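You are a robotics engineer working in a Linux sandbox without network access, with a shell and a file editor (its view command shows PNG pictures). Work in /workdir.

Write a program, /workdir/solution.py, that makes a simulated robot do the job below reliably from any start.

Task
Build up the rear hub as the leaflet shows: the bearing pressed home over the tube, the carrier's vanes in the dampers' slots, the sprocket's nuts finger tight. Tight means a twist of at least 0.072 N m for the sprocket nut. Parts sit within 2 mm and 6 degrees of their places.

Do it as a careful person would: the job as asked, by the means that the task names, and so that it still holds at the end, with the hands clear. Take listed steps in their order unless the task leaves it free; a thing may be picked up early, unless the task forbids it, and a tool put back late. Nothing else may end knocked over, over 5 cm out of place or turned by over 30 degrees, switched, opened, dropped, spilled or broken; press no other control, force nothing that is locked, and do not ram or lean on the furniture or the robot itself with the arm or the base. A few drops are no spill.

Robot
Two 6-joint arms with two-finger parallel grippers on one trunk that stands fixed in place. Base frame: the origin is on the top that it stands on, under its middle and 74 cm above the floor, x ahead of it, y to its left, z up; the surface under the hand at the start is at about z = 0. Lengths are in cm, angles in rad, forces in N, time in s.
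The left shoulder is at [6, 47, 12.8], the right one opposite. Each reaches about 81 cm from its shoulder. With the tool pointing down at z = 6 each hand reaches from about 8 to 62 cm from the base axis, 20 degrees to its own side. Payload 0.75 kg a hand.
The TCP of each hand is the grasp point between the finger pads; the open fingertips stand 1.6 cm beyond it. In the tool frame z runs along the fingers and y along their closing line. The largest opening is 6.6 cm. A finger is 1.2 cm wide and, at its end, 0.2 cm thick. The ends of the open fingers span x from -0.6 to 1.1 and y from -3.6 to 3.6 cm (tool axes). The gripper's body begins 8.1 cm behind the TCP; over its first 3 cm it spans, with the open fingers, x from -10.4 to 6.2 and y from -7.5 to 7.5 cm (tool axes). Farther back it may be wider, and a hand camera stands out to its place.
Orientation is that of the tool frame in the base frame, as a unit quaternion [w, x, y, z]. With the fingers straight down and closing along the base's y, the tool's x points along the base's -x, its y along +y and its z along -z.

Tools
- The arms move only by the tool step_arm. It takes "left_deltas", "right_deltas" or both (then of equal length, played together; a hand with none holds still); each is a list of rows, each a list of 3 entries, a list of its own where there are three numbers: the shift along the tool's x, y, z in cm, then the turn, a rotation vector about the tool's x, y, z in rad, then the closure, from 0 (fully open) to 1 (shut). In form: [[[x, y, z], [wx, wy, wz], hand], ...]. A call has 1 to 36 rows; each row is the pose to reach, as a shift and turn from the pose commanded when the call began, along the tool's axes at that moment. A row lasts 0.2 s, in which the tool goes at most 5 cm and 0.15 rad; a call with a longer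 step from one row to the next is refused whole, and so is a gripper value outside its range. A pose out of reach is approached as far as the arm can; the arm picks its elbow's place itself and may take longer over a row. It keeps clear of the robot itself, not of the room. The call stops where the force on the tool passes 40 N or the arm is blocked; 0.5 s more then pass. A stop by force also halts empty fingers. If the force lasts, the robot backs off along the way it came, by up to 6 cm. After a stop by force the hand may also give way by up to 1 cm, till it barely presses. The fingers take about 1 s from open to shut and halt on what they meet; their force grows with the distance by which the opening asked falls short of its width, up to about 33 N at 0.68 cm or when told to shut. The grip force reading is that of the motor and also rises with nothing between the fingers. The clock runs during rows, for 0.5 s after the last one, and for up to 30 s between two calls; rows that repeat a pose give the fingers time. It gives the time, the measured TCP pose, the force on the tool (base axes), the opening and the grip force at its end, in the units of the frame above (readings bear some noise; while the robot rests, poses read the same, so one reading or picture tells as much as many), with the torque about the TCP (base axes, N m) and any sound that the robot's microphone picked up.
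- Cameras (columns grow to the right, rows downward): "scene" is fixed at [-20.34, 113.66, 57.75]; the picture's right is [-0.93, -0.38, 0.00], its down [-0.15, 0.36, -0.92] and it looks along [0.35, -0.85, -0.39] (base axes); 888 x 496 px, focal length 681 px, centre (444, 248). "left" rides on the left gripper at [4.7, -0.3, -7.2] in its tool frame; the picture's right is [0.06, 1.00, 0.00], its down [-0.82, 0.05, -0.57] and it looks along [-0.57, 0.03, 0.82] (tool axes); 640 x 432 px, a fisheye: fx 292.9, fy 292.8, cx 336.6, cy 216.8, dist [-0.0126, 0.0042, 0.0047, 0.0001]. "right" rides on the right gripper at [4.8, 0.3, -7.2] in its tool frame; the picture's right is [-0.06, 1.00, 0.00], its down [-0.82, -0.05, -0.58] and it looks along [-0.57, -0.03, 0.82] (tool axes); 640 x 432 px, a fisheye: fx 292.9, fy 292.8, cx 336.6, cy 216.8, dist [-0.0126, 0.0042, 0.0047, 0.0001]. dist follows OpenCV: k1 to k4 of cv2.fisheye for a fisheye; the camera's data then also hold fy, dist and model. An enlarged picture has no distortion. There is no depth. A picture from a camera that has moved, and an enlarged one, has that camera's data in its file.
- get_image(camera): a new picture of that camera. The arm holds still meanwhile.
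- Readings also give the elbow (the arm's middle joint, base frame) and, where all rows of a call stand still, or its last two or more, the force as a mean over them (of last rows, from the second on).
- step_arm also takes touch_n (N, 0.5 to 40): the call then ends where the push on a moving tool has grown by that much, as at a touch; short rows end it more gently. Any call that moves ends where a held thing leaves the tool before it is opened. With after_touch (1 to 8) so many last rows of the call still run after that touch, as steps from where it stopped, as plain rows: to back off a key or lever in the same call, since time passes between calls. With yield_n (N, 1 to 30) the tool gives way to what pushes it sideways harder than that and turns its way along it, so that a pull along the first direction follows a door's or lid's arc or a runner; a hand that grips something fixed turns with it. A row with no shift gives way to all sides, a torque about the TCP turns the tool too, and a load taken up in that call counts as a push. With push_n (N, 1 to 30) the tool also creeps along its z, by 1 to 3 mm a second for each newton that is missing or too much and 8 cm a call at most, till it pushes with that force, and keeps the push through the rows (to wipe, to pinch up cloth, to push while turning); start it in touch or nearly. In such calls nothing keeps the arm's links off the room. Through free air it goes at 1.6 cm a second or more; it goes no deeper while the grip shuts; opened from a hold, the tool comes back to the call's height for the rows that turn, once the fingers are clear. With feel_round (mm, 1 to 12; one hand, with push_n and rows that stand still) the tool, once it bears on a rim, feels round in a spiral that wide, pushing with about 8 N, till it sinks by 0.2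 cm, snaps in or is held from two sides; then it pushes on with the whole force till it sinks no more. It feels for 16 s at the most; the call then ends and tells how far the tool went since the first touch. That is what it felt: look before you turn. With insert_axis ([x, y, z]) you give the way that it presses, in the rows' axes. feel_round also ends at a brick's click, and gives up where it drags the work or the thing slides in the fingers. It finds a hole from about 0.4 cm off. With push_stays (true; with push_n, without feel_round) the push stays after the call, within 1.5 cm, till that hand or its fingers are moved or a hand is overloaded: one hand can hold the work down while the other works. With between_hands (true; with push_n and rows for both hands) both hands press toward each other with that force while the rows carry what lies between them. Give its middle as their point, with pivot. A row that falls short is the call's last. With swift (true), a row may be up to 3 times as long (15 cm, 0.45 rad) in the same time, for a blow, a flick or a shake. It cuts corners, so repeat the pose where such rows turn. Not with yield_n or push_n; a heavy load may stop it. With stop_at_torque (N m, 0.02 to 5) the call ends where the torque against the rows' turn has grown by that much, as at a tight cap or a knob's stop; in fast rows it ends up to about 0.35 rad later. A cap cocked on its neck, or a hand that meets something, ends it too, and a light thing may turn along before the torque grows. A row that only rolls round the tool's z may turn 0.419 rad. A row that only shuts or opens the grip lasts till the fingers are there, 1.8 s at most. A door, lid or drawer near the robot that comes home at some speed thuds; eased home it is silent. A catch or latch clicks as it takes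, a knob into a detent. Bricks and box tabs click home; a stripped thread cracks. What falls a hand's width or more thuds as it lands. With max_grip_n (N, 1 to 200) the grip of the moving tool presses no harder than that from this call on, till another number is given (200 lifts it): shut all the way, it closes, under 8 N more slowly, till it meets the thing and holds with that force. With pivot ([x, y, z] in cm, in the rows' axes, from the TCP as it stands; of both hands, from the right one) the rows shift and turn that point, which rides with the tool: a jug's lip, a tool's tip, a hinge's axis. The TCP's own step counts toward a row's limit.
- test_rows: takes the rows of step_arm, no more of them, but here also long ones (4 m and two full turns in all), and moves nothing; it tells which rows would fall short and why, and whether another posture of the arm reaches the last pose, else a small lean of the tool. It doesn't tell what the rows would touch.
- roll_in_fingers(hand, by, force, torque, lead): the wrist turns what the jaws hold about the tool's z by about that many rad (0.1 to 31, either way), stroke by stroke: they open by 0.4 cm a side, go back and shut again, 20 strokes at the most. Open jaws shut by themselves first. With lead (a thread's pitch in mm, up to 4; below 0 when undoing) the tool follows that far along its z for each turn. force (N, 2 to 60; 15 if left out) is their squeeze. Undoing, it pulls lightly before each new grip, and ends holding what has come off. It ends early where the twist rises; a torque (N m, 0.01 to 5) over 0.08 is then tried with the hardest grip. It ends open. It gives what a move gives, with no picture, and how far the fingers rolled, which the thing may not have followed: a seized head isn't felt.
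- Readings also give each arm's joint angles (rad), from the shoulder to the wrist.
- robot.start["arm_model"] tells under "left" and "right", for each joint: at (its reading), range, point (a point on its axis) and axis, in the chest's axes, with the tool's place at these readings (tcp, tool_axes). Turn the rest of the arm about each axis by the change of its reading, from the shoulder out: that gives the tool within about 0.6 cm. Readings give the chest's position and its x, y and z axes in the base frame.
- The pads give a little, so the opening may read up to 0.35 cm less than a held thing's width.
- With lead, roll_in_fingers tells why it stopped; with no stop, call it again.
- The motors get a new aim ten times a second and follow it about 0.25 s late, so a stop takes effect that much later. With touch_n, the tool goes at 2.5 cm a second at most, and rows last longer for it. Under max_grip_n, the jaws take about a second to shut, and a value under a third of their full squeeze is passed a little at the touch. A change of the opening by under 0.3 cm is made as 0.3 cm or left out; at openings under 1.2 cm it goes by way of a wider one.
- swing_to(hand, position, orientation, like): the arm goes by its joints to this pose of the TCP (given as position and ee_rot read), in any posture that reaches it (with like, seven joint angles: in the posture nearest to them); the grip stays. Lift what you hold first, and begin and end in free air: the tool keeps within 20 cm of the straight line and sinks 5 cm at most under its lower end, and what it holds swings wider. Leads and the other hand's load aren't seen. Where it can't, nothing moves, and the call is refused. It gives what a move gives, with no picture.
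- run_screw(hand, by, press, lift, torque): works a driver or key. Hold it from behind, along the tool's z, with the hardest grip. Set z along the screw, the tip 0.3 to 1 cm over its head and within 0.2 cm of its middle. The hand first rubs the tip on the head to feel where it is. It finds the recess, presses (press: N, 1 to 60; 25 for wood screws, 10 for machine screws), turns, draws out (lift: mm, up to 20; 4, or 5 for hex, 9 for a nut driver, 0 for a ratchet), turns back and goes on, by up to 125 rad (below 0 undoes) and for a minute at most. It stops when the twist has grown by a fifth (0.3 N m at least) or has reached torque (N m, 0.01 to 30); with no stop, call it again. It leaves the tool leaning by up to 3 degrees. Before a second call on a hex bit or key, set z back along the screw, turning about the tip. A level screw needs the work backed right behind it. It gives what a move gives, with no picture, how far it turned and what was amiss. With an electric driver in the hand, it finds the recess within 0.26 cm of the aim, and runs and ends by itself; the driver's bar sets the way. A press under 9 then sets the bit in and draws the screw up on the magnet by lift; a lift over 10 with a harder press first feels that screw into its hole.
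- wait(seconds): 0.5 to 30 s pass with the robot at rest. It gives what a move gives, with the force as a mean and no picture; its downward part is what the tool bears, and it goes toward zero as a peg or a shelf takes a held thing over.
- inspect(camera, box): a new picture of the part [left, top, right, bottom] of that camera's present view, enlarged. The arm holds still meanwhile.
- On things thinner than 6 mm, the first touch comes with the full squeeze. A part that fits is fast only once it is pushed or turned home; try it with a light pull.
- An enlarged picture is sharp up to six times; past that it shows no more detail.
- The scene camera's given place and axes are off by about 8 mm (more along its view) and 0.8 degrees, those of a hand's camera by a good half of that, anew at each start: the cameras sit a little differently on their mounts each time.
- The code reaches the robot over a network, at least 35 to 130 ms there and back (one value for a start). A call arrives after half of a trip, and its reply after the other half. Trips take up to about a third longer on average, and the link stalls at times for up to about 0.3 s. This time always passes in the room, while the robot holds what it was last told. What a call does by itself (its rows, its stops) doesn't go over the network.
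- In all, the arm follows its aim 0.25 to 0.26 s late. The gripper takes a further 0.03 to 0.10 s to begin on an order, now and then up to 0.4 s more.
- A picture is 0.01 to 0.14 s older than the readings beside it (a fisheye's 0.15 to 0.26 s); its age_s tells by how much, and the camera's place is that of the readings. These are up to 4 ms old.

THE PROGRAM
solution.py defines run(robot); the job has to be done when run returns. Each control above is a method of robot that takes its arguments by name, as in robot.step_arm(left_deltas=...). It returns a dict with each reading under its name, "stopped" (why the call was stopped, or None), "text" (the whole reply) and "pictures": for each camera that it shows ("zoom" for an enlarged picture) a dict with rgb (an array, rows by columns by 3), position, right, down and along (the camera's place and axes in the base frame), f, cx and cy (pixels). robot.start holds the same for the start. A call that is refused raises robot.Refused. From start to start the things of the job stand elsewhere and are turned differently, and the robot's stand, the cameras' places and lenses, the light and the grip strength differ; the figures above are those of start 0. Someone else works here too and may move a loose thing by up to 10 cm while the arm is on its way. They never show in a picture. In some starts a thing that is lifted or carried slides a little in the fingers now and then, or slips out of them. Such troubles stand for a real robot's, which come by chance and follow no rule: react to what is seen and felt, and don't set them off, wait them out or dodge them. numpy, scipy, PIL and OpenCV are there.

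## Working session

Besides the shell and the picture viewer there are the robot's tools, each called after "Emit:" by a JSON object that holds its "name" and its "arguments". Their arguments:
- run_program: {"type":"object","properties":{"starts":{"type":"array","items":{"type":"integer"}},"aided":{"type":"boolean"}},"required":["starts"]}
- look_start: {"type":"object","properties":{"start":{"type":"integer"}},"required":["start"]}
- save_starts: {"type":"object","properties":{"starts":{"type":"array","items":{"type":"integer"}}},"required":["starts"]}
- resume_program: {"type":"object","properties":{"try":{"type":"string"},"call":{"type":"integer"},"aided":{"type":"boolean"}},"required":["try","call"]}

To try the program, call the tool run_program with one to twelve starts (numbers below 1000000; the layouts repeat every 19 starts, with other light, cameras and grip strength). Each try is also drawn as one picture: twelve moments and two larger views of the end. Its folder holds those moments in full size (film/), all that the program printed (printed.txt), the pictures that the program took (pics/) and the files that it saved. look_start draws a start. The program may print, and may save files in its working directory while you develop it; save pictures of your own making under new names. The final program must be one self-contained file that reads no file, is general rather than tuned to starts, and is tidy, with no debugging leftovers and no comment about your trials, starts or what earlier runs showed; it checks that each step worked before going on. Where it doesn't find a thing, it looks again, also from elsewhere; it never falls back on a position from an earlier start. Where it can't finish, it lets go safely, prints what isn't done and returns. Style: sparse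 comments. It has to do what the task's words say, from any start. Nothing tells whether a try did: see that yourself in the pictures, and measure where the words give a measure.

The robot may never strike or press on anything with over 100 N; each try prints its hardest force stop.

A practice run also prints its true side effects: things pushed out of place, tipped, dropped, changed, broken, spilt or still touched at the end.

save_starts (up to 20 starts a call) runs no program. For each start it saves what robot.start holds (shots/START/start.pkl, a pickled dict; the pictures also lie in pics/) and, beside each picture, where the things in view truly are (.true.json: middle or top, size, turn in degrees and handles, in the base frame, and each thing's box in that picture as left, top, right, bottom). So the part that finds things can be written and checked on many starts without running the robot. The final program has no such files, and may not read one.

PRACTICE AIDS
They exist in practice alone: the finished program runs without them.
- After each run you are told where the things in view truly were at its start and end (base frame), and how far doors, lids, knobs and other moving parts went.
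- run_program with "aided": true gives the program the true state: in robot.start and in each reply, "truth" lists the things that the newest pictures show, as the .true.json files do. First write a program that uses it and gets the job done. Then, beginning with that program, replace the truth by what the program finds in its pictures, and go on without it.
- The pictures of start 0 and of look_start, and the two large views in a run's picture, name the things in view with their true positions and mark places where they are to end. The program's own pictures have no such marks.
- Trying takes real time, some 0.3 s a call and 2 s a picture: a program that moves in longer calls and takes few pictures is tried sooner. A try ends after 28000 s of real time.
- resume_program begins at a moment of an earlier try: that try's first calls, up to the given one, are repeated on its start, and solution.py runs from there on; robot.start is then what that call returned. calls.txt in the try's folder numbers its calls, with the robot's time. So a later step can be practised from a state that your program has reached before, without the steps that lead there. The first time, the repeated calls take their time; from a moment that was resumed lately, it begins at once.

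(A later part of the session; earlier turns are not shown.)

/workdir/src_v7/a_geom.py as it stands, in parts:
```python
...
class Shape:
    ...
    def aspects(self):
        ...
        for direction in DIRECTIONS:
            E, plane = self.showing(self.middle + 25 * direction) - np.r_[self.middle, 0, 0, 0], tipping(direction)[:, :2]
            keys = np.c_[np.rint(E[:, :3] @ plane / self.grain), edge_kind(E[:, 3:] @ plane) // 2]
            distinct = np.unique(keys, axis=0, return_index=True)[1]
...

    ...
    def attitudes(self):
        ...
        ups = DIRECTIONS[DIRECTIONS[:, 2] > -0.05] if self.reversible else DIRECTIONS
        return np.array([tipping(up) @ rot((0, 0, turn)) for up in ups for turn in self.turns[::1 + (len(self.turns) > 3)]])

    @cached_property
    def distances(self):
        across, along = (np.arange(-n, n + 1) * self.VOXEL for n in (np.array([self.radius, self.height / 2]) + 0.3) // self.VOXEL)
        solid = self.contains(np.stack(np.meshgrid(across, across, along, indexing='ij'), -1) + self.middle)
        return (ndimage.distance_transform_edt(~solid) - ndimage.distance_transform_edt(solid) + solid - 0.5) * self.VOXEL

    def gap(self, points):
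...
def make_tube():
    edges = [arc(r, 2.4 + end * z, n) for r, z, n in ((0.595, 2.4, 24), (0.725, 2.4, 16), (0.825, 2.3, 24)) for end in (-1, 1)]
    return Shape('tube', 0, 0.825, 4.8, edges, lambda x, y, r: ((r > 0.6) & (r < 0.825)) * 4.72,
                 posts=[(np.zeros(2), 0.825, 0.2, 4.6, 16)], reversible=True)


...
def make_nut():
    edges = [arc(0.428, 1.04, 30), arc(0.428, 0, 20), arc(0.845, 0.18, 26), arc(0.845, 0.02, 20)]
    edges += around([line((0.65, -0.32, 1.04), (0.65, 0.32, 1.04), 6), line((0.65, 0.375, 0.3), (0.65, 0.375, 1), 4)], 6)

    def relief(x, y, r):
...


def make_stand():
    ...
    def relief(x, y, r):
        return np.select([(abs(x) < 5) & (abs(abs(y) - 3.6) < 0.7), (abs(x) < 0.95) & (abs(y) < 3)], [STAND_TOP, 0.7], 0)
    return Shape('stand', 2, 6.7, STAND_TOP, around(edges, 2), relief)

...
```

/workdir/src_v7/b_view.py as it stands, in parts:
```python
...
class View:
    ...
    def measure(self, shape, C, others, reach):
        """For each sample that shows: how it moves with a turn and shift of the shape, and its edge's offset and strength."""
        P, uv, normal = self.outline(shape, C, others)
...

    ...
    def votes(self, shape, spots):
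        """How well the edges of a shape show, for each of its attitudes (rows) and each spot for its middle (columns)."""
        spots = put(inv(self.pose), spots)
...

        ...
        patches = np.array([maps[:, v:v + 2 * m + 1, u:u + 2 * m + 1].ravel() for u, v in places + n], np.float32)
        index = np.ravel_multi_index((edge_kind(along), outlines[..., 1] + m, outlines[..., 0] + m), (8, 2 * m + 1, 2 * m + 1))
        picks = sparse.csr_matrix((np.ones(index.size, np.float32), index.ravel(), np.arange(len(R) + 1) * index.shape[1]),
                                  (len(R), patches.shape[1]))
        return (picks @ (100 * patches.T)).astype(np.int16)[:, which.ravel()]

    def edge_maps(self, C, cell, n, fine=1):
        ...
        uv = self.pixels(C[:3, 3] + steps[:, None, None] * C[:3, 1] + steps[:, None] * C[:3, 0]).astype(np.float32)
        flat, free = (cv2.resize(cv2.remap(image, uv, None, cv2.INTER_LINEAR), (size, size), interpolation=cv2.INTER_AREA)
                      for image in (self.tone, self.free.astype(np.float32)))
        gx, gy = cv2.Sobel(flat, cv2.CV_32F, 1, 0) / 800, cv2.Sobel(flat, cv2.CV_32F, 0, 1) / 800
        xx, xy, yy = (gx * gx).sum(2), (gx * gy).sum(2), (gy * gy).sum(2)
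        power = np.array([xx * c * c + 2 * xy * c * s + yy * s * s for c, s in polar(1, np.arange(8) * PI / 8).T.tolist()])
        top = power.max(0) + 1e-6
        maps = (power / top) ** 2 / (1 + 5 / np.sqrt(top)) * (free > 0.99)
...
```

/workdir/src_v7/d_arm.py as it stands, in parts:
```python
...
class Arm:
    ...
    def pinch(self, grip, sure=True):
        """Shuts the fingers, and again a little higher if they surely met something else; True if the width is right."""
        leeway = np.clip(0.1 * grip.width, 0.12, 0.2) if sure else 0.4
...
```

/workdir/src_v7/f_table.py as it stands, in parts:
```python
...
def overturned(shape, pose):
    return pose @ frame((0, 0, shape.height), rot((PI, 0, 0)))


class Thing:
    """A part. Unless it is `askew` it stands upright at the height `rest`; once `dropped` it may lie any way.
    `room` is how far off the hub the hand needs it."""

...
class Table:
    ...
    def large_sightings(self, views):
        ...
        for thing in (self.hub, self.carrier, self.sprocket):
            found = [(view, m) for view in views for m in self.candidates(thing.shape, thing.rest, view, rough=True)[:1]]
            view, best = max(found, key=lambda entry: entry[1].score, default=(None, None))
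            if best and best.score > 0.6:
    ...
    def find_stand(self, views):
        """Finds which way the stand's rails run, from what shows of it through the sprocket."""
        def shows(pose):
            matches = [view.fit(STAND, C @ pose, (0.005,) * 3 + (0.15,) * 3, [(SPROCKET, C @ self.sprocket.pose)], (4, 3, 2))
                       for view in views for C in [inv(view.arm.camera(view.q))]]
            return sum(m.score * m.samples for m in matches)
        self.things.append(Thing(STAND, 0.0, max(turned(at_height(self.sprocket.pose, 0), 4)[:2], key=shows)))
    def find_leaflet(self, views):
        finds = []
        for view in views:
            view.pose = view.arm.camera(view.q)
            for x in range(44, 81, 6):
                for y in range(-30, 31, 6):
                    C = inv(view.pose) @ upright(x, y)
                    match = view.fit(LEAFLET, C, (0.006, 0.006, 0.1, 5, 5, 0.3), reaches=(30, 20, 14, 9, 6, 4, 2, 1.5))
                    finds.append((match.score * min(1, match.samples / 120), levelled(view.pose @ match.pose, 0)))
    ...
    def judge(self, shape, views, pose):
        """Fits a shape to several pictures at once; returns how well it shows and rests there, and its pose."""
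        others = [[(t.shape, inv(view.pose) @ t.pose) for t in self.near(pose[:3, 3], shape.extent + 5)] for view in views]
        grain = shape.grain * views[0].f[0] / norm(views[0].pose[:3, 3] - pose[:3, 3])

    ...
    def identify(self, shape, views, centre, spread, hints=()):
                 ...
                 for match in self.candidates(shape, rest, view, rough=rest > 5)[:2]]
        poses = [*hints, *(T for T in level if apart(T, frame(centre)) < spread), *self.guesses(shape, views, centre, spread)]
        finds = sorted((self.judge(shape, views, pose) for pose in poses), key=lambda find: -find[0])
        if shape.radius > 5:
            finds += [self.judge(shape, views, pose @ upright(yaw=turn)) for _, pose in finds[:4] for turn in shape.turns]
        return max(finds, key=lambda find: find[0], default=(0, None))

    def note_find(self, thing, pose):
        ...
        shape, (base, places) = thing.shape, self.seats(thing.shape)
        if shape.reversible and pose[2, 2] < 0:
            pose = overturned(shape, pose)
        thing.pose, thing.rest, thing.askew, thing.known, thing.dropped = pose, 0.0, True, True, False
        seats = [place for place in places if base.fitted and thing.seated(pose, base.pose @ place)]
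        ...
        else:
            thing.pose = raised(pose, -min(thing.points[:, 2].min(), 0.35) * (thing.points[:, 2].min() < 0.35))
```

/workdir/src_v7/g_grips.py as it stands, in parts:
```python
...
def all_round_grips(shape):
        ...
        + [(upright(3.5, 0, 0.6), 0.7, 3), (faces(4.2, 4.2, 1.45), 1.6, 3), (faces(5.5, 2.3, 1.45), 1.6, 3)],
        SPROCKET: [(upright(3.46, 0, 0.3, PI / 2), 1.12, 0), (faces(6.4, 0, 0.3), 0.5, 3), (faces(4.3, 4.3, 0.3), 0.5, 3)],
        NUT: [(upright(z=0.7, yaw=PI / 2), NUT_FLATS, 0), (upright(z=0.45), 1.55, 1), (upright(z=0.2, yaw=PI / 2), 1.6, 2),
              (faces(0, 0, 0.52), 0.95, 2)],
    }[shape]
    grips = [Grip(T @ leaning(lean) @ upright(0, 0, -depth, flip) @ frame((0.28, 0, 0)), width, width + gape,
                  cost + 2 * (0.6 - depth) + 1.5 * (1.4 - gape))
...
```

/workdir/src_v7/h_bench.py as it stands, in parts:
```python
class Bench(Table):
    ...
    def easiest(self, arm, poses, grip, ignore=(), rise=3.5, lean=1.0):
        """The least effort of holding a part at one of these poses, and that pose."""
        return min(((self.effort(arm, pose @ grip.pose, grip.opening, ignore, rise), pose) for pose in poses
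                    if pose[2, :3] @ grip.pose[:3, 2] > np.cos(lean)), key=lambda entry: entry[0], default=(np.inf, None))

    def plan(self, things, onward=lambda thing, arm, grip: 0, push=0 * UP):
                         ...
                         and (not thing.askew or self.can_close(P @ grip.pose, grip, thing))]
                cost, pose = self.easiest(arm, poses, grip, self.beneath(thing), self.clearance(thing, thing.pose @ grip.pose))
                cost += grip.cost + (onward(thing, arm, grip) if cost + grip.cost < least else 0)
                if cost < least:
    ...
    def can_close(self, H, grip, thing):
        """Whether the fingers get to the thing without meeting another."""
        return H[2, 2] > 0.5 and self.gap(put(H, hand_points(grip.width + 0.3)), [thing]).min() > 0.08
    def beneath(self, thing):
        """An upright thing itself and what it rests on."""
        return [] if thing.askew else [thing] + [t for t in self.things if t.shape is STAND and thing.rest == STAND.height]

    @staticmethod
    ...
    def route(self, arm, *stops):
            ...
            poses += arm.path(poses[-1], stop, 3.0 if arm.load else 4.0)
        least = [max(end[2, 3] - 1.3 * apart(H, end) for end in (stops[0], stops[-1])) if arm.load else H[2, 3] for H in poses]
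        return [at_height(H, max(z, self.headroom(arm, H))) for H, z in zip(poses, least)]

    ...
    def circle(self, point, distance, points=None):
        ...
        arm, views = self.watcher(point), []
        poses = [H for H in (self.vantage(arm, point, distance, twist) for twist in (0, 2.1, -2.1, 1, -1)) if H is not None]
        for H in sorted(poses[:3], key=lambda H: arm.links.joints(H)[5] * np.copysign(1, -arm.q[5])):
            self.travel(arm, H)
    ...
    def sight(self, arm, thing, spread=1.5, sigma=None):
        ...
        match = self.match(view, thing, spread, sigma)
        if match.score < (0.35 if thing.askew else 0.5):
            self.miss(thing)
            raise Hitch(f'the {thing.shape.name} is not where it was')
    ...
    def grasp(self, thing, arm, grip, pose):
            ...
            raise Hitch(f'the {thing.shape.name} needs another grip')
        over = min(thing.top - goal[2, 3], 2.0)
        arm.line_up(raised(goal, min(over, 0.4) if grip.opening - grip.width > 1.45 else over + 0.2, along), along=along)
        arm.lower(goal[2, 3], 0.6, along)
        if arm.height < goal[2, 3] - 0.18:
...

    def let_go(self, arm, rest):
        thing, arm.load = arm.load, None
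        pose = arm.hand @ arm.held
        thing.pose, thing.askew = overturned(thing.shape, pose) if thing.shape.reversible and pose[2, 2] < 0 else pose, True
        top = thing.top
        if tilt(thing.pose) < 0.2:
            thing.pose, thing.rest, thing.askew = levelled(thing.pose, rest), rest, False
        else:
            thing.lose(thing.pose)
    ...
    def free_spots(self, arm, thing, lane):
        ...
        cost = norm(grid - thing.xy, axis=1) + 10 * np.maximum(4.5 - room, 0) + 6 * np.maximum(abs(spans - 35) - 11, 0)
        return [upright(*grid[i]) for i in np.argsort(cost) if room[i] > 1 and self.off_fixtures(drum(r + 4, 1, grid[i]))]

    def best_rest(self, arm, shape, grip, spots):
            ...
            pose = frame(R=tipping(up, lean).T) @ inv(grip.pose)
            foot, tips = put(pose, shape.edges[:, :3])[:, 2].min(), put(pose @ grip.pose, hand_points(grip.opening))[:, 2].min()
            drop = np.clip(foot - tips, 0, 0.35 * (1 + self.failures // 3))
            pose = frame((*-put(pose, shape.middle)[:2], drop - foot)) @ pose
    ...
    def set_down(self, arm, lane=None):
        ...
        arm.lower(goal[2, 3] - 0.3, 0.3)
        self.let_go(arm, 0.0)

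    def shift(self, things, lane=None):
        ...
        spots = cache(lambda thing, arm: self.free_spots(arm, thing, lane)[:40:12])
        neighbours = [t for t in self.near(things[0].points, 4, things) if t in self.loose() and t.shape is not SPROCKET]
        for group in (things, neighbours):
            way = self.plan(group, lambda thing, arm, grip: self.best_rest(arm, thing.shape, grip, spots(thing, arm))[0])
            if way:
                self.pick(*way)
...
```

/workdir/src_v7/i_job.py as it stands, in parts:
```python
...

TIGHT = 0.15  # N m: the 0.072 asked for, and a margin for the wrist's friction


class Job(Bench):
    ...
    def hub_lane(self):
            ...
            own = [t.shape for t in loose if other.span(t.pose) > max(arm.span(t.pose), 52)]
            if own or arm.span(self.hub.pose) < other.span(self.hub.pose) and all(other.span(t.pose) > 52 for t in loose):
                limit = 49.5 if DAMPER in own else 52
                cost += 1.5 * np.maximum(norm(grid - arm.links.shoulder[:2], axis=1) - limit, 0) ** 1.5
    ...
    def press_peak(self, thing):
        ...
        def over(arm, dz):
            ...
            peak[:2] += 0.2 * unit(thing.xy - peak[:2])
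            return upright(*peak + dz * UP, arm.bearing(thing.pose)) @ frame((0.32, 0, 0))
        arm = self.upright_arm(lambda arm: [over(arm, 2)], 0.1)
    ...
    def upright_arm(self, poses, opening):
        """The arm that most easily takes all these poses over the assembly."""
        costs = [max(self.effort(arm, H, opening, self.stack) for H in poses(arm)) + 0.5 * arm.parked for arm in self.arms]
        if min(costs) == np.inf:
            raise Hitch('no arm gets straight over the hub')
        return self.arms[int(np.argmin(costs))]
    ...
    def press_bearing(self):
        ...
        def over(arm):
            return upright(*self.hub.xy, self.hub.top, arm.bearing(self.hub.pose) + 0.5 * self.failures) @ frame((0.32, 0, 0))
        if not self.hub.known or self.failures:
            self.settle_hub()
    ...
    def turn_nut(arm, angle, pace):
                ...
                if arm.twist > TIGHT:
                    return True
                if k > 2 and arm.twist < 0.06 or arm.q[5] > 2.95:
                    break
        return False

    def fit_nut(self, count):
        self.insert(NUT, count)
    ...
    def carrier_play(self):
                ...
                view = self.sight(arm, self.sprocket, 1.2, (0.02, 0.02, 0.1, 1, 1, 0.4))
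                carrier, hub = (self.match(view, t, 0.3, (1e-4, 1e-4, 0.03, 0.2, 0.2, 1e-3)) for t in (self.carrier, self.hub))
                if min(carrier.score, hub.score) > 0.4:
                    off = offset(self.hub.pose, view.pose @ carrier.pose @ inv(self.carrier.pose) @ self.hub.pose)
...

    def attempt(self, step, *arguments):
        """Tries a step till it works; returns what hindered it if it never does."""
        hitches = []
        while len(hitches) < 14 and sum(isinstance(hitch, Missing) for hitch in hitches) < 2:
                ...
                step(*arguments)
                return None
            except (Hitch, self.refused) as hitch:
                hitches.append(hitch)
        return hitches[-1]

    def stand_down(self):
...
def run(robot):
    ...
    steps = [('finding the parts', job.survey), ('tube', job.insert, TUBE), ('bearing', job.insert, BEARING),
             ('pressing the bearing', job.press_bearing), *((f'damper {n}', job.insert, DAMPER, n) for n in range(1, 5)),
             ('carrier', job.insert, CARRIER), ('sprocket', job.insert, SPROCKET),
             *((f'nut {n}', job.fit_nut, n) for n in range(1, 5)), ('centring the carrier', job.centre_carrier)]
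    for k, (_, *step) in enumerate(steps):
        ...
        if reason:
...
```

```bash
cd /workdir && cat > tmp/ed1.py <<'EOF'
from sub import *
sub('src/a_geom.py',
("""            E, plane = self.showing(self.middle + 25 * direction) - np.r_[self.middle, 0, 0, 0], tipping(direction)[:, :2]
""", """            E = self.showing(self.middle + 25 * direction) - np.r_[self.middle, 0, 0, 0]
            plane = tipping(direction)[:, :2]
"""),
("""        return np.array([tipping(up) @ rot((0, 0, turn)) for up in ups for turn in self.turns[::1 + (len(self.turns) > 3)]])
""", """        turns = self.turns[::2] if len(self.turns) > 3 else self.turns
        return np.array([tipping(up) @ rot((0, 0, turn)) for up in ups for turn in turns])
"""),
("""        across, along = (np.arange(-n, n + 1) * self.VOXEL for n in (np.array([self.radius, self.height / 2]) + 0.3) // self.VOXEL)
""", """        halves = (np.array([self.radius, self.height / 2]) + 0.3) // self.VOXEL
        across, along = (np.arange(-n, n + 1) * self.VOXEL for n in halves)
"""),
("""        return (ndimage.distance_transform_edt(~solid) - ndimage.distance_transform_edt(solid) + solid - 0.5) * self.VOXEL
""", """        outside, inside = ndimage.distance_transform_edt(~solid), ndimage.distance_transform_edt(solid)
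        return (outside - inside + solid - 0.5) * self.VOXEL
"""),
("""    edges = [arc(r, 2.4 + end * z, n) for r, z, n in ((0.595, 2.4, 24), (0.725, 2.4, 16), (0.825, 2.3, 24)) for end in (-1, 1)]
""", """    rings = ((0.595, 2.4, 24), (0.725, 2.4, 16), (0.825, 2.3, 24))
    edges = [arc(r, 2.4 + end * z, n) for r, z, n in rings for end in (-1, 1)]
"""),
("""    edges += around([line((0.65, -0.32, 1.04), (0.65, 0.32, 1.04), 6), line((0.65, 0.375, 0.3), (0.65, 0.375, 1), 4)], 6)
""", """    flat = [line((0.65, -0.32, 1.04), (0.65, 0.32, 1.04), 6), line((0.65, 0.375, 0.3), (0.65, 0.375, 1), 4)]
    edges += around(flat, 6)
"""),
("""        return np.select([(abs(x) < 5) & (abs(abs(y) - 3.6) < 0.7), (abs(x) < 0.95) & (abs(y) < 3)], [STAND_TOP, 0.7], 0)
""", """        rails, crossbar = (abs(x) < 5) & (abs(abs(y) - 3.6) < 0.7), (abs(x) < 0.95) & (abs(y) < 3)
        return np.select([rails, crossbar], [STAND_TOP, 0.7], 0)
"""))
sub('src/b_view.py',
('"""For each sample that shows: how it moves with a turn and shift of the shape, and its edge\'s offset and strength."""',
 '"""For each sample that shows: how it moves with the shape\'s pose, and its edge\'s offset and strength."""'),
('"""How well the edges of a shape show, for each of its attitudes (rows) and each spot for its middle (columns)."""',
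 '"""How well a shape\'s edges show, for each of its attitudes (rows) and each spot for its middle (columns)."""'),
("""        index = np.ravel_multi_index((edge_kind(along), outlines[..., 1] + m, outlines[..., 0] + m), (8, 2 * m + 1, 2 * m + 1))
        picks = sparse.csr_matrix((np.ones(index.size, np.float32), index.ravel(), np.arange(len(R) + 1) * index.shape[1]),
                                  (len(R), patches.shape[1]))
""", """        index = (edge_kind(along) * (2 * m + 1) + outlines[..., 1] + m) * (2 * m + 1) + outlines[..., 0] + m
        ones, starts = np.ones(index.size, np.float32), np.arange(len(R) + 1) * index.shape[1]
        picks = sparse.csr_matrix((ones, index.ravel(), starts), (len(R), patches.shape[1]))
"""),
("""        flat, free = (cv2.resize(cv2.remap(image, uv, None, cv2.INTER_LINEAR), (size, size), interpolation=cv2.INTER_AREA)
                      for image in (self.tone, self.free.astype(np.float32)))
""", """        warped = (cv2.remap(image, uv, None, cv2.INTER_LINEAR) for image in (self.tone, self.free.astype(np.float32)))
        flat, free = (cv2.resize(image, (size, size), interpolation=cv2.INTER_AREA) for image in warped)
"""),
("""        power = np.array([xx * c * c + 2 * xy * c * s + yy * s * s for c, s in polar(1, np.arange(8) * PI / 8).T.tolist()])
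""", """        normals = polar(1, np.arange(8) * PI / 8).T.tolist()
        power = np.array([xx * c * c + 2 * xy * c * s + yy * s * s for c, s in normals])
"""))
sub('src/d_arm.py',
('"""Shuts the fingers, and again a little higher if they surely met something else; True if the width is right."""',
 '"""Shuts the fingers, and again a little higher if they met something else; True if the width is right."""'))
sub('src/f_table.py',
("""            found = [(view, m) for view in views for m in self.candidates(thing.shape, thing.rest, view, rough=True)[:1]]
""", """            found = [(view, match) for view in views
                     for match in self.candidates(thing.shape, thing.rest, view, rough=True)[:1]]
"""),
("""        def shows(pose):
            matches = [view.fit(STAND, C @ pose, (0.005,) * 3 + (0.15,) * 3, [(SPROCKET, C @ self.sprocket.pose)], (4, 3, 2))
""", """        def shows(pose):
            sigma = (0.005,) * 3 + (0.15,) * 3
            matches = [view.fit(STAND, C @ pose, sigma, [(SPROCKET, C @ self.sprocket.pose)], (4, 3, 2))
"""),
("""        others = [[(t.shape, inv(view.pose) @ t.pose) for t in self.near(pose[:3, 3], shape.extent + 5)] for view in views]
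""", """        near = self.near(pose[:3, 3], shape.extent + 5)
        others = [[(t.shape, inv(view.pose) @ t.pose) for t in near] for view in views]
"""),
("""        for view in views:
            self.mask_fixtures(view)
            around = [(t.shape, inv(view.pose) @ t.pose) for t in self.near(centre, spread + shape.extent + 3)]
            for other, C in around:
                covers = [entry for entry in around if entry[1] is not C]
""", """        if not views:
            return 0, None
        for view in views:
            self.mask_fixtures(view)
            known = [(t.shape, inv(view.pose) @ t.pose) for t in self.near(centre, spread + shape.extent + 3)]
            for other, C in known:
                covers = [entry for entry in known if entry[1] is not C]
"""),
("""        poses = [*hints, *(T for T in level if apart(T, frame(centre)) < spread), *self.guesses(shape, views, centre, spread)]
""", """        poses = [*hints, *(T for T in level if apart(T, frame(centre)) < spread)]
        poses += self.guesses(shape, views, centre, spread)
"""),
("""            finds += [self.judge(shape, views, pose @ upright(yaw=turn)) for _, pose in finds[:4] for turn in shape.turns]
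""", """            spun = [pose @ upright(yaw=turn) for _, pose in finds[:4] for turn in shape.turns]
            finds += [self.judge(shape, views, pose) for pose in spun]
"""),
("""            thing.pose = raised(pose, -min(thing.points[:, 2].min(), 0.35) * (thing.points[:, 2].min() < 0.35))
""", """            lowest = thing.points[:, 2].min()
            thing.pose = raised(pose, -lowest) if lowest < 0.35 else pose
"""),
("""        if shape.reversible and pose[2, 2] < 0:
            pose = overturned(shape, pose)
        thing.pose,""", """        pose = right_way_up(shape, pose)
        thing.pose,"""),
("""    return pose @ frame((0, 0, shape.height), rot((PI, 0, 0)))
""", """    return pose @ frame((0, 0, shape.height), rot((PI, 0, 0)))


def right_way_up(shape, pose):
    return overturned(shape, pose) if shape.reversible and pose[2, 2] < 0 else pose
"""))
sub('src/g_grips.py',
("""        SPROCKET: [(upright(3.46, 0, 0.3, PI / 2), 1.12, 0), (faces(6.4, 0, 0.3), 0.5, 3), (faces(4.3, 4.3, 0.3), 0.5, 3)],
        NUT: [(upright(z=0.7, yaw=PI / 2), NUT_FLATS, 0), (upright(z=0.45), 1.55, 1), (upright(z=0.2, yaw=PI / 2), 1.6, 2),
              (faces(0, 0, 0.52), 0.95, 2)],
""", """        SPROCKET: [(upright(3.46, 0, 0.3, PI / 2), 1.12, 0),
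                   (faces(6.4, 0, 0.3), 0.5, 3), (faces(4.3, 4.3, 0.3), 0.5, 3)],
        NUT: [(upright(z=0.7, yaw=PI / 2), NUT_FLATS, 0), (upright(z=0.45), 1.55, 1),
              (upright(z=0.2, yaw=PI / 2), 1.6, 2), (faces(0, 0, 0.52), 0.95, 2)],
"""))
sub('src/h_bench.py',
("""        return min(((self.effort(arm, pose @ grip.pose, grip.opening, ignore, rise), pose) for pose in poses
                    if pose[2, :3] @ grip.pose[:3, 2] > np.cos(lean)), key=lambda entry: entry[0], default=(np.inf, None))
""", """        efforts = [(self.effort(arm, pose @ grip.pose, grip.opening, ignore, rise), pose) for pose in poses
                   if pose[2, :3] @ grip.pose[:3, 2] > np.cos(lean)]
        return min(efforts, key=lambda entry: entry[0], default=(np.inf, None))
"""),
("""                cost, pose = self.easiest(arm, poses, grip, self.beneath(thing), self.clearance(thing, thing.pose @ grip.pose))
""", """                rise = self.clearance(thing, thing.pose @ grip.pose)
                cost, pose = self.easiest(arm, poses, grip, self.beneath(thing), rise)
"""),
('"""Whether the fingers get to the thing without meeting another."""', '"""Whether the fingers get to the thing from above without meeting another."""'),
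("""        return [] if thing.askew else [thing] + [t for t in self.things if t.shape is STAND and thing.rest == STAND.height]
""", """        stand = [t for t in self.things if t.shape is STAND and thing.rest == STAND.height]
        return [] if thing.askew else [thing] + stand
"""),
("""        least = [max(end[2, 3] - 1.3 * apart(H, end) for end in (stops[0], stops[-1])) if arm.load else H[2, 3] for H in poses]
""", """        ends = (stops[0], stops[-1])
        least = [max(end[2, 3] - 1.3 * apart(H, end) for end in ends) if arm.load else H[2, 3] for H in poses]
"""),
("""        poses = [H for H in (self.vantage(arm, point, distance, twist) for twist in (0, 2.1, -2.1, 1, -1)) if H is not None]
""", """        poses = [self.vantage(arm, point, distance, twist) for twist in (0, 2.1, -2.1, 1, -1)]
        poses = [H for H in poses if H is not None]
"""),
("""        if match.score < (0.35 if thing.askew else 0.5):
""", """        if match.score < (0.35 if thing.askew else 0.5) - 0.03 * min(self.failures, 4):
"""),
("""        over = min(thing.top - goal[2, 3], 2.0)
        arm.line_up(raised(goal, min(over, 0.4) if grip.opening - grip.width > 1.45 else over + 0.2, along), along=along)
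""", """        over, roomy = min(thing.top - goal[2, 3], 2.0), grip.opening - grip.width > 1.45
        arm.line_up(raised(goal, min(over, 0.4) if roomy else over + 0.2, along), along=along)
"""),
("""    def let_go(self, arm, rest):
        thing, arm.load = arm.load, None
        pose = arm.hand @ arm.held
        thing.pose, thing.askew = overturned(thing.shape, pose) if thing.shape.reversible and pose[2, 2] < 0 else pose, True
        top = thing.top
        if tilt(thing.pose) < 0.2:
            thing.pose, thing.rest, thing.askew = levelled(thing.pose, rest), rest, False
""", """    def let_go(self, arm):
        thing, arm.load = arm.load, None
        thing.pose, thing.askew = right_way_up(thing.shape, arm.hand @ arm.held), True
        top = thing.top
        if tilt(thing.pose) < 0.2:
            thing.pose, thing.rest, thing.askew = levelled(thing.pose, 0.0), 0.0, False
"""),
("""        return [upright(*grid[i]) for i in np.argsort(cost) if room[i] > 1 and self.off_fixtures(drum(r + 4, 1, grid[i]))]
""", """        spots = [grid[i] for i in np.argsort(cost) if room[i] > 1]
        return [upright(*xy) for xy in spots if self.off_fixtures(drum(r + 4, 1, xy))]
"""),
("""            foot, tips = put(pose, shape.edges[:, :3])[:, 2].min(), put(pose @ grip.pose, hand_points(grip.opening))[:, 2].min()
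""", """            foot = put(pose, shape.edges[:, :3])[:, 2].min()
            tips = put(pose @ grip.pose, hand_points(grip.opening))[:, 2].min()
"""),
("        self.let_go(arm, 0.0)\n", "        self.let_go(arm)\n"),
("""        neighbours = [t for t in self.near(things[0].points, 4, things) if t in self.loose() and t.shape is not SPROCKET]
        for group in (things, neighbours):
            way = self.plan(group, lambda thing, arm, grip: self.best_rest(arm, thing.shape, grip, spots(thing, arm))[0])
""", """        near = self.near(things[0].points, 4, things)
        for group in (things, [t for t in near if t in self.loose() and t.shape is not SPROCKET]):
            way = self.plan(group, lambda t, arm, grip: self.best_rest(arm, t.shape, grip, spots(t, arm))[0])
"""))
sub('src/i_job.py',
("""            if own or arm.span(self.hub.pose) < other.span(self.hub.pose) and all(other.span(t.pose) > 52 for t in loose):
""", """            nearer = arm.span(self.hub.pose) < other.span(self.hub.pose)
            if own or nearer and all(other.span(t.pose) > 52 for t in loose):
"""),
("""        costs = [max(self.effort(arm, H, opening, self.stack) for H in poses(arm)) + 0.5 * arm.parked for arm in self.arms]
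""", """        costs = [max(self.effort(arm, H, opening, self.stack) for H in poses(arm)) + 0.5 * arm.parked
                 for arm in self.arms]
"""),
("""            return upright(*self.hub.xy, self.hub.top, arm.bearing(self.hub.pose) + 0.5 * self.failures) @ frame((0.32, 0, 0))
""", """            yaw = arm.bearing(self.hub.pose) + 0.5 * self.failures
            return upright(*self.hub.xy, self.hub.top, yaw) @ BETWEEN_TIPS
"""),
("arm.bearing(thing.pose)) @ frame((0.32, 0, 0))", "arm.bearing(thing.pose)) @ BETWEEN_TIPS"),
("""for the wrist's friction
""", """for the wrist's friction
BETWEEN_TIPS = frame((0.32, 0, 0))
"""),
("""                carrier, hub = (self.match(view, t, 0.3, (1e-4, 1e-4, 0.03, 0.2, 0.2, 1e-3)) for t in (self.carrier, self.hub))
""", """                level = (1e-4, 1e-4, 0.03, 0.2, 0.2, 1e-3)
                carrier, hub = (self.match(view, t, 0.3, level) for t in (self.carrier, self.hub))
"""),
("        self.let_go(arm, 0.0)\n", "        self.let_go(arm)\n"),
("""             ('pressing the bearing', job.press_bearing), *((f'damper {n}', job.insert, DAMPER, n) for n in range(1, 5)),
""", """             ('pressing the bearing', job.press_bearing),
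             *((f'damper {n}', job.insert, DAMPER, n) for n in range(1, 5)),
"""),
("except (Hitch, self.refused) as hitch", "except (Hitch, self.refused, ValueError) as hitch"))
sub('xdev.py', ("lambda b, arm, rest: T_('   let go'", "lambda b, arm: T_('   let go'"))
EOF
PYTHONPATH=. python3 tmp/ed1.py && awk 'length>120{print FILENAME":"FNR":"$0}' src/*.py; ./mk.sh && wc solution.py; cat xdrop.py; grep -n "let_go" *.py | grep -v solution | head
```

```text
  2079  13262 103839 solution.py

# ---- practice only: lets go of the load at random moments, to exercise the recovery code
_follow = Arm.follow; _rng = []; _drops = Counter()
def _follow2(self, poses, hold=1):
    poses = list(poses)
    if not _rng: _rng.append(np.random.default_rng(int(abs(_R.start['left_position'][0] * 1e4 + _R.start['pictures']['scene']['position'][0] * 1e6)) + _SEED))
    rng = _rng[0]
    if self.load and len(poses) > 1 and sum(_drops.values()) < 6 and _drops[self.load.shape.name] < 2:
        p = {'nut': 0.05, 'damper': 0.035}.get(self.load.shape.name, 0.1) * (2 if len(poses) > 6 else 0.6)
        if rng.random() < p:
            k = rng.integers(1, len(poses) + 1); _follow(self, poses[:k], 0); _drops[self.load.shape.name] += 1
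            T_('!! HITCH forced drop', self.load.shape.name, fmt(self.hand @ self.held), 'hub dist %.1f' % apart(self.hand @ self.held, _J.hub.pose))
            self.jaws(self.width + 0.7); self.send([np.zeros(6)] * 2); self.jaws(0)
            poses = poses[k:]
    _follow(self, poses, hold)
Arm.follow = _follow2; _SEED = 1
x4.py:59:        tube.rest = 1.05; b.let_go(arm, .6, 4); b.sight(arm, hub); print('  ', tr(robot, 'tube', hub.pose), tr(robot, 'hub', hub.pose))
x4.py:65:        br.rest = 6.9; b.let_go(arm, .8, 3); b.sight(arm, hub); print('  ', tr(robot, 'bearing', hub.pose))
x4.py:81:            d.rest = POCKET; b.let_go(arm, .7, 5); b.sight(arm, hub); print('  ', tr(robot, 'damper', d.pose), fmt(hub.pose @ place), tr(robot, 'hub', hub.pose))
x5.py:38:        b.let_go(arm, 1.2, 4); b.sight(arm, c); snap(b, 'placed'); print('  ', tr(robot, 'carrier', hub.pose), tr(robot, 'hub', hub.pose), fmt(c.pose))
x6.py:24:        s.rest = 7.7; b.let_go(arm, .4, 4); b.sight(arm, s); snap(b, 'placed'); print('  ', tr(robot, 'carrier', hub.pose), tr(robot, 'rear sprocket', hub.pose), fmt(s.pose))
xdev.py:38:_wrap(Bench, 'let_go', None, lambda b, arm: T_('   let go', fmt(arm.hand @ arm.held), 'hand tilt %.0f' % np.degrees(tilt(arm.hand))))
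```

```bash
cd /workdir && cat > tmp/unused.py <<'EOF'
import ast,collections,builtins
src=open('solution.py').read();t=ast.parse(src)
loads=collections.Counter();stores=collections.Counter()
for n in ast.walk(t):
    if isinstance(n,ast.Name): (loads if isinstance(n.ctx,ast.Load) else stores)[n.id]+=1
    elif isinstance(n,ast.Attribute): (loads if isinstance(n.ctx,ast.Load) else stores)[n.attr]+=1
    elif isinstance(n,(ast.FunctionDef,ast.ClassDef)): stores[n.name]+=1
    elif isinstance(n,ast.alias): stores[n.asname or n.name]+=1
    elif isinstance(n,ast.arg): stores[n.arg]+=1
print('never read:',[k for k in stores if not loads[k]])
names={n.id for n in ast.walk(t) if isinstance(n,ast.Name) and isinstance(n.ctx,ast.Load)}
print('undefined:',[k for k in names if k not in stores and not hasattr(builtins,k)])
for f in ast.walk(t):
    if isinstance(f,ast.FunctionDef):
        ld={n.id for n in ast.walk(f) if isinstance(n,ast.Name) and isinstance(n.ctx,ast.Load)}
        st={n.id for n in ast.walk(f) if isinstance(n,ast.Name) and isinstance(n.ctx,ast.Store)}|{a.arg for a in f.args.args}
        u=st-ld-{'_','self'}
        if u: print(f.name,u)
EOF
python3 tmp/unused.py; grep -n '#' solution.py; cp -r src src_v8
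```

```text
never read: ['run', '_', 'tally']
undefined: []
relief {'r'}
relief {'r'}
seek {'tally'}
17:# ---------------------------------------------------------------- geometry
111:# ---------------------------------------------------------------- shapes of the parts
360:# ---------------------------------------------------------------- pictures
566:# ---------------------------------------------------------------- the arms
567:# A "hand" frame has its origin between the fingertips, z up along the fingers, x away from the camera.
923:# ---------------------------------------------------------------- what stands where
1243:# ---------------------------------------------------------------- handling
1661:# ---------------------------------------------------------------- the job
1663:TIGHT = 0.15  # N m: the 0.072 asked for, and a margin for the wrist's friction
```

```bash
cd /workdir && cat > tmp/ed2.py <<'EOF'
from sub import *
sub('src/i_job.py',
("""    def attempt(self, step, *arguments):
        \"\"\"Tries a step till it works; returns what hindered it if it never does.\"\"\"
""", """    def attempt(self, name, step, *arguments):
        \"\"\"Tries a step till it works and reports what hinders it; False if it never does.\"\"\"
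"""),
("""                return None
            except (Hitch, self.refused, ValueError) as hitch:
                hitches.append(hitch)
        return hitches[-1]
""", """                return True
            except (Hitch, self.refused, ValueError) as hitch:
                print(f'{name}: {hitch}')
                hitches.append(hitch)
        return False
"""),
("""    for k, (_, *step) in enumerate(steps):
        reason = job.attempt(*step)
        if reason:
            print(f'Not done: {", ".join(name for name, *_ in steps[k:])} ({reason})')
            break
    job.attempt(job.stand_down)
""", """    for k, step in enumerate(steps):
        if not job.attempt(*step):
            print('Not done:', ', '.join(name for name, *_ in steps[k:]))
            break
    job.attempt('clearing the hands', job.stand_down)
"""))
sub('xdev.py', ("def _step(b, step, *a):", "def _step(b, name, step, *a):"))
EOF
PYTHONPATH=. python3 tmp/ed2.py && ./mk.sh devrobot.py xdev.py xdrop.py && tail -32 src/i_job.py; grep -n "attempt" xres.py x13.py st.py rp.py
```

```text
        hitches = []
        while len(hitches) < 14 and sum(isinstance(hitch, Missing) for hitch in hitches) < 2:
            self.failures = len(hitches)
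            try:
                if hitches:
                    self.regroup()
                step(*arguments)
                return True
            except (Hitch, self.refused, ValueError) as hitch:
                print(f'{name}: {hitch}')
                hitches.append(hitch)
        return False

    def stand_down(self):
        self.regroup()
        self.empty_hands()
        for arm in self.arms:
            self.park(arm)


def run(robot):
    job = Job(robot)
    steps = [('finding the parts', job.survey), ('tube', job.insert, TUBE), ('bearing', job.insert, BEARING),
             ('pressing the bearing', job.press_bearing),
             *((f'damper {n}', job.insert, DAMPER, n) for n in range(1, 5)),
             ('carrier', job.insert, CARRIER), ('sprocket', job.insert, SPROCKET),
             *((f'nut {n}', job.fit_nut, n) for n in range(1, 5)), ('centring the carrier', job.centre_carrier)]
    for k, step in enumerate(steps):
        if not job.attempt(*step):
            print('Not done:', ', '.join(name for name, *_ in steps[k:]))
            break
    job.attempt('clearing the hands', job.stand_down)
x13.py:13:    print(best, job.attempt(job.insert, BEARING), job.attempt(job.press_bearing))
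```

Emit:
{"name": "run_program", "arguments": {"starts": [301,302,303,304,305,306], "aided": true}}

```text
start 301: the program ran to its end; ended at 1510 s after 830 calls; force stops 0; side effects: none; picture: runs/042_start301/film.png
truly, at the start (base frame, cm): rear wheel hub middle [31.7, 10.5, 3.5], turned -91.0 degrees; distance tube middle [46.1, 17.4, 2.4], turned -43.0 degrees; rubber damper middle [31.4, -38.8, 1.2], turned -91.0 degrees; rubber damper middle [29.3, -13.2, 1.2], turned -50.0 degrees; rubber damper middle [35.7, -27.5, 1.2], turned -150.0 degrees; rubber damper middle [59.6, -26.0, 1.2], turned -37.0 degrees; sprocket carrier middle [43.0, -8.2, 2.3], turned -88.0 degrees; rear sprocket middle [39.5, 31.0, 2.5], turned -90.0 degrees; wheel bearing middle [14.7, -8.4, 0.6], turned 29.0 degrees; sprocket nut middle [20.7, 12.4, 0.5], turned -149.0 degrees; sprocket nut middle [21.0, 31.5, 0.5], turned 105.0 degrees; sprocket nut middle [44.9, 46.3, 0.5], turned -72.0 degrees; sprocket nut middle [9.1, 29.2, 0.5], turned -98.0 degrees; leaflet middle [64.6, 9.3, 13.3], turned -94.0 degrees
truly, at the end (base frame, cm): rear wheel hub middle [24.1, -0.6, 3.5], turned -106.0 degrees; distance tube middle [24.1, -0.6, 3.4], turned -57.0 degrees; rubber damper middle [23.1, -4.2, 5.8], turned -106.0 degrees; rubber damper middle [20.4, 0.6, 5.8], turned 164.0 degrees; rubber damper middle [25.2, 3.2, 5.8], turned 74.0 degrees; sprocket carrier middle [24.2, -0.6, 7.7], turned -106.0 degrees; rear sprocket middle [24.2, -0.6, 8.0], turned 164.0 degrees; sprocket nut middle [26.4, -4.6, 8.8], turned -173.0 degrees; sprocket nut middle [20.2, -2.8, 8.8], turned 68.0 degrees; sprocket nut middle [28.1, 1.5, 8.8], turned -171.0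 degrees; sprocket nut middle [22.0, 3.3, 8.8], turned -114.0 degrees
tube: stopped in row 19 (left hand): the held thing left the tool; the commanded pose is now the measured one
tube: the hub is not where it was
tube: the tube slipped out of the fingers
bearing: the bearing is not in its seat
damper 3: the damper slipped out of the fingers
sprocket: the sprocket slipped out of the fingers
nut 4: stopped in row 3 (right hand): the held thing left the tool; the commanded pose is now the measured one
calls 830 hitches 9

start 302: the program ran to its end; ended at 1345 s after 782 calls; force stops 0; side effects: none; picture: runs/042_start302/film.png
truly, at the start (base frame, cm): rear wheel hub middle [27.1, 7.1, 3.5], turned -6.0 degrees; distance tube middle [17.5, 18.7, 2.4], turned -109.0 degrees; rubber damper middle [52.3, -38.6, 1.2], turned 159.0 degrees; rubber damper middle [25.2, -34.0, 1.2], turned -123.0 degrees; rubber damper middle [35.9, -32.9, 1.2], turned 10.0 degrees; rubber damper middle [21.9, -23.5, 1.2], turned 176.0 degrees; sprocket carrier middle [40.9, -18.3, 2.3], turned -94.0 degrees; rear sprocket middle [39.5, 26.0, 2.5], turned -90.0 degrees; wheel bearing middle [22.8, -8.8, 0.6], turned -60.0 degrees; sprocket nut middle [21.4, 37.6, 0.5], turned 116.0 degrees; sprocket nut middle [14.9, 7.0, 0.5], turned 78.0 degrees; sprocket nut middle [52.7, 23.5, 0.5], turned 93.0 degrees; sprocket nut middle [25.8, 23.1, 0.5], turned 143.0 degrees; leaflet middle [61.7, -1.5, 13.3], turned -87.0 degrees
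truly, at the end (base frame, cm): rear wheel hub middle [23.8, -1.8, 3.5], turned -15.0 degrees; distance tube middle [23.9, -1.8, 3.4], turned -124.0 degrees; rubber damper middle [27.6, -2.8, 5.8], turned -15.0 degrees; rubber damper middle [24.8, 1.9, 5.8], turned 76.0 degrees; rubber damper middle [20.1, -0.8, 5.8], turned 166.0 degrees; sprocket carrier middle [23.9, -1.7, 7.7], turned -105.0 degrees; rear sprocket middle [23.9, -1.7, 8.0], turned 165.0 degrees; wheel bearing middle [23.8, -1.8, 6.5], turned -60.0 degrees; sprocket nut middle [21.6, 2.2, 8.8], turned 68.0 degrees; sprocket nut middle [20.0, -4.0, 8.8], turned 67.0 degrees; sprocket nut middle [26.1, -5.6, 8.8], turned 99.0 degrees; sprocket nut middle [27.7, 0.6, 8.8], turned 113.0 degrees
tube: the tube slipped out of the fingers
bearing: the bearing is not in its seat
bearing: the bearing slipped out of the fingers
nut 4: the nut needs another grip
calls 782 hitches 6

start 303: the program ran to its end; ended at 1776 s after 964 calls; force stops 0; side effects: none; picture: runs/042_start303/film.png
truly, at the start (base frame, cm): rear wheel hub middle [40.1, -2.6, 3.5], turned -9.0 degrees; distance tube middle [33.2, -47.1, 2.4], turned -108.0 degrees; rubber damper middle [14.5, -12.7, 1.2], turned 136.0 degrees; rubber damper middle [24.7, -25.1, 1.2], turned -34.0 degrees; rubber damper middle [41.4, -37.0, 1.2], turned 85.0 degrees; rubber damper middle [24.8, -36.9, 1.2], turned 158.0 degrees; sprocket carrier middle [41.9, -20.2, 2.3], turned -6.0 degrees; rear sprocket middle [39.5, 16.0, 2.5], turned -90.0 degrees; wheel bearing middle [42.6, -53.1, 0.6], turned 18.0 degrees; sprocket nut middle [22.5, -3.5, 0.5], turned -87.0 degrees; sprocket nut middle [23.6, 4.1, 0.5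], turned -121.0 degrees; sprocket nut middle [9.1, 10.2, 0.5], turned 53.0 degrees; sprocket nut middle [26.9, -2.7, 0.5], turned 166.0 degrees; leaflet middle [65.8, -7.4, 13.3], turned -86.0 degrees
truly, at the end (base frame, cm): rear wheel hub middle [23.0, -0.7, 3.5], turned -13.0 degrees; distance tube middle [23.0, -0.6, 3.4], turned -32.0 degrees; rubber damper middle [23.9, 3.0, 5.8], turned 77.0 degrees; rubber damper middle [26.8, -1.6, 5.8], turned -13.0 degrees; rubber damper middle [22.1, -4.4, 5.8], turned -103.0 degrees; rubber damper middle [19.2, 0.3, 5.8], turned 166.0 degrees; sprocket carrier middle [23.1, -0.7, 7.7], turned -14.0 degrees; rear sprocket middle [23.1, -0.7, 8.0], turned 166.0 degrees; wheel bearing middle [23.0, -0.7, 6.5], turned 55.0 degrees; sprocket nut middle [20.7, 3.1, 8.8], turned -96.0 degrees; sprocket nut middle [26.9, 1.6, 8.8], turned 157.0 degrees; sprocket nut middle [19.2, -3.1, 8.8], turned 66.0 degrees; sprocket nut middle [25.4, -4.6, 8.8], turned 99.0 degrees
bearing: the bearing slipped out of the fingers
damper 3: the damper slipped out of the fingers
damper 3: the damper slipped out of the fingers
carrier: the carrier slipped out of the fingers
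nut 1: the nut slipped out of the fingers
nut 2: the nut slipped out of the fingers
nut 2: the hand does not get to its place
calls 964 hitches 13

start 304: the program ran to its end; ended at 1335 s after 745 calls; force stops 0; side effects: none; picture: runs/042_start304/film.png
truly, at the start (base frame, cm): rear wheel hub middle [18.5, 12.8, 3.5], turned -74.0 degrees; distance tube middle [13.0, -8.6, 2.4], turned -28.0 degrees; rubber damper middle [33.8, 3.6, 1.2], turned 88.0 degrees; rubber damper middle [43.2, -25.4, 1.2], turned -170.0 degrees; rubber damper middle [20.3, -9.3, 1.2], turned -175.0 degrees; rubber damper middle [19.3, -19.1, 1.2], turned 21.0 degrees; sprocket carrier middle [34.4, -8.1, 2.3], turned 16.0 degrees; rear sprocket middle [34.5, 31.0, 2.5], turned -90.0 degrees; wheel bearing middle [12.2, -0.6, 0.6], turned 30.0 degrees; sprocket nut middle [40.8, 13.2, 0.5], turned -57.0 degrees; sprocket nut middle [24.0, 36.5, 0.5], turned 72.0 degrees; sprocket nut middle [26.9, 26.0, 0.5], turned 120.0 degrees; sprocket nut middle [41.7, 22.3, 0.5], turned 8.0 degrees; leaflet middle [57.9, 3.2, 13.3], turned -96.0 degrees
truly, at the end (base frame, cm): rear wheel hub middle [20.3, 0.4, 3.5], turned -87.0 degrees; rubber damper middle [20.1, 4.2, 5.8], turned 94.0 degrees; rubber damper middle [20.6, -3.4, 5.8], turned -87.0 degrees; rubber damper middle [16.5, 0.1, 5.8], turned -176.0 degrees; sprocket carrier middle [20.3, 0.4, 7.7], turned 3.0 degrees; rear sprocket middle [20.3, 0.4, 8.0], turned -177.0 degrees; sprocket nut middle [23.7, -2.6, 8.8], turned -33.0 degrees; sprocket nut middle [16.9, 3.4, 8.8], turned -62.0 degrees; sprocket nut middle [23.3, 3.7, 8.8], turned 26.0 degrees; sprocket nut middle [17.3, -3.0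, 8.8], turned -79.0 degrees
tube: the damper slipped out of the fingers
damper 4: the damper slipped out of the fingers
sprocket: the sprocket slipped out of the fingers
nut 3: the nut is not where it was
calls 745 hitches 8

start 305: the program ran to its end; ended at 1491 s after 818 calls; force stops 0; side effects: none; picture: runs/042_start305/film.png
truly, at the start (base frame, cm): rear wheel hub middle [29.2, 9.0, 3.5], turned -88.0 degrees; distance tube middle [15.8, 1.5, 2.4], turned -160.0 degrees; rubber damper middle [10.2, -20.0, 1.2], turned -155.0 degrees; rubber damper middle [42.2, -19.3, 1.2], turned -36.0 degrees; rubber damper middle [35.6, -28.7, 1.2], turned -87.0 degrees; sprocket carrier middle [27.7, -12.7, 2.3], turned -77.0 degrees; rear sprocket middle [29.5, 26.0, 2.5], turned -90.0 degrees; wheel bearing middle [19.6, -34.3, 0.6], turned -117.0 degrees; sprocket nut middle [8.4, 32.2, 0.5], turned -35.0 degrees; sprocket nut middle [7.0, 5.1, 0.5], turned 94.0 degrees; sprocket nut middle [10.9, 8.5, 0.5], turned 78.0 degrees; sprocket nut middle [19.9, 36.7, 0.5], turned -11.0 degrees; leaflet middle [52.5, 7.6, 13.3], turned -89.0 degrees
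truly, at the end (base frame, cm): rear wheel hub middle [20.1, 0.2, 3.5], turned -88.0 degrees; sprocket carrier middle [20.1, 0.2, 7.7], turned -89.0 degrees; rear sprocket middle [20.1, 0.2, 8.0], turned -178.0 degrees; sprocket nut middle [23.3, -2.9, 8.8], turned -35.0 degrees; sprocket nut middle [16.8, 3.3, 8.8], turned 175.0 degrees; sprocket nut middle [17.0, -3.0, 8.8], turned 52.0 degrees; sprocket nut middle [23.2, 3.4, 8.8], turned -33.0 degrees
bearing: the bearing slipped out of the fingers
damper 2: the damper slipped out of the fingers
damper 3: the damper slipped out of the fingers
sprocket: the sprocket slipped out of the fingers
nut 3: stopped in row 3 (left hand): the held thing left the tool; the commanded pose is now the measured one
calls 818 hitches 9

start 306: the program ran to its end; ended at 1467 s after 821 calls; force stops 0; side effects: none; picture: runs/042_start306/film.png
truly, at the start (base frame, cm): rear wheel hub middle [30.7, -7.5, 3.5], turned -89.0 degrees; distance tube middle [40.2, -21.7, 2.4], turned 91.0 degrees; rubber damper middle [13.8, 1.3, 1.2], turned -133.0 degrees; rubber damper middle [6.7, -14.9, 1.2], turned 125.0 degrees; rubber damper middle [31.7, -27.0, 1.2], turned 114.0 degrees; rubber damper middle [43.7, -15.1, 1.2], turned -17.0 degrees; sprocket carrier middle [50.5, -38.1, 2.3], turned -155.0 degrees; rear sprocket middle [34.5, 21.0, 2.5], turned -90.0 degrees; wheel bearing middle [14.1, 10.5, 0.6], turned 68.0 degrees; sprocket nut middle [39.9, 7.5, 0.5], turned 57.0 degrees; sprocket nut middle [33.4, 7.9, 0.5], turned 147.0 degrees; sprocket nut middle [47.6, 1.0, 0.5], turned -96.0 degrees; sprocket nut middle [8.2, 24.8, 0.5], turned 106.0 degrees; leaflet middle [61.7, 4.4,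 13.3], turned -87.0 degrees
truly, at the end (base frame, cm): rear wheel hub middle [20.8, -0.3, 3.5], turned -83.0 degrees; distance tube middle [20.9, -0.3, 3.4], turned 118.0 degrees; rubber damper middle [21.4, -4.1, 5.8], turned -83.0 degrees; rubber damper middle [17.0, -0.9, 5.8], turned -173.0 degrees; rubber damper middle [24.7, 0.1, 5.8], turned 7.0 degrees; sprocket carrier middle [20.8, -0.4, 7.7], turned -83.0 degrees; rear sprocket middle [20.8, -0.3, 8.0], turned -173.0 degrees; wheel bearing middle [20.8, -0.3, 6.5], turned 17.0 degrees; sprocket nut middle [18.1, -3.9, 8.8], turned 1.0 degrees; sprocket nut middle [23.6, 3.2, 8.8], turned 59.0 degrees; sprocket nut middle [24.4, -3.1, 8.8], turned -120.0 degrees; sprocket nut middle [17.3, 2.4, 8.8], turned 60.0 degrees
bearing: the bearing slipped out of the fingers
damper 2: the damper slipped out of the fingers
carrier: the carrier slipped out of the fingers
nut 2: the nut slipped out of the fingers
calls 821 hitches 8
```

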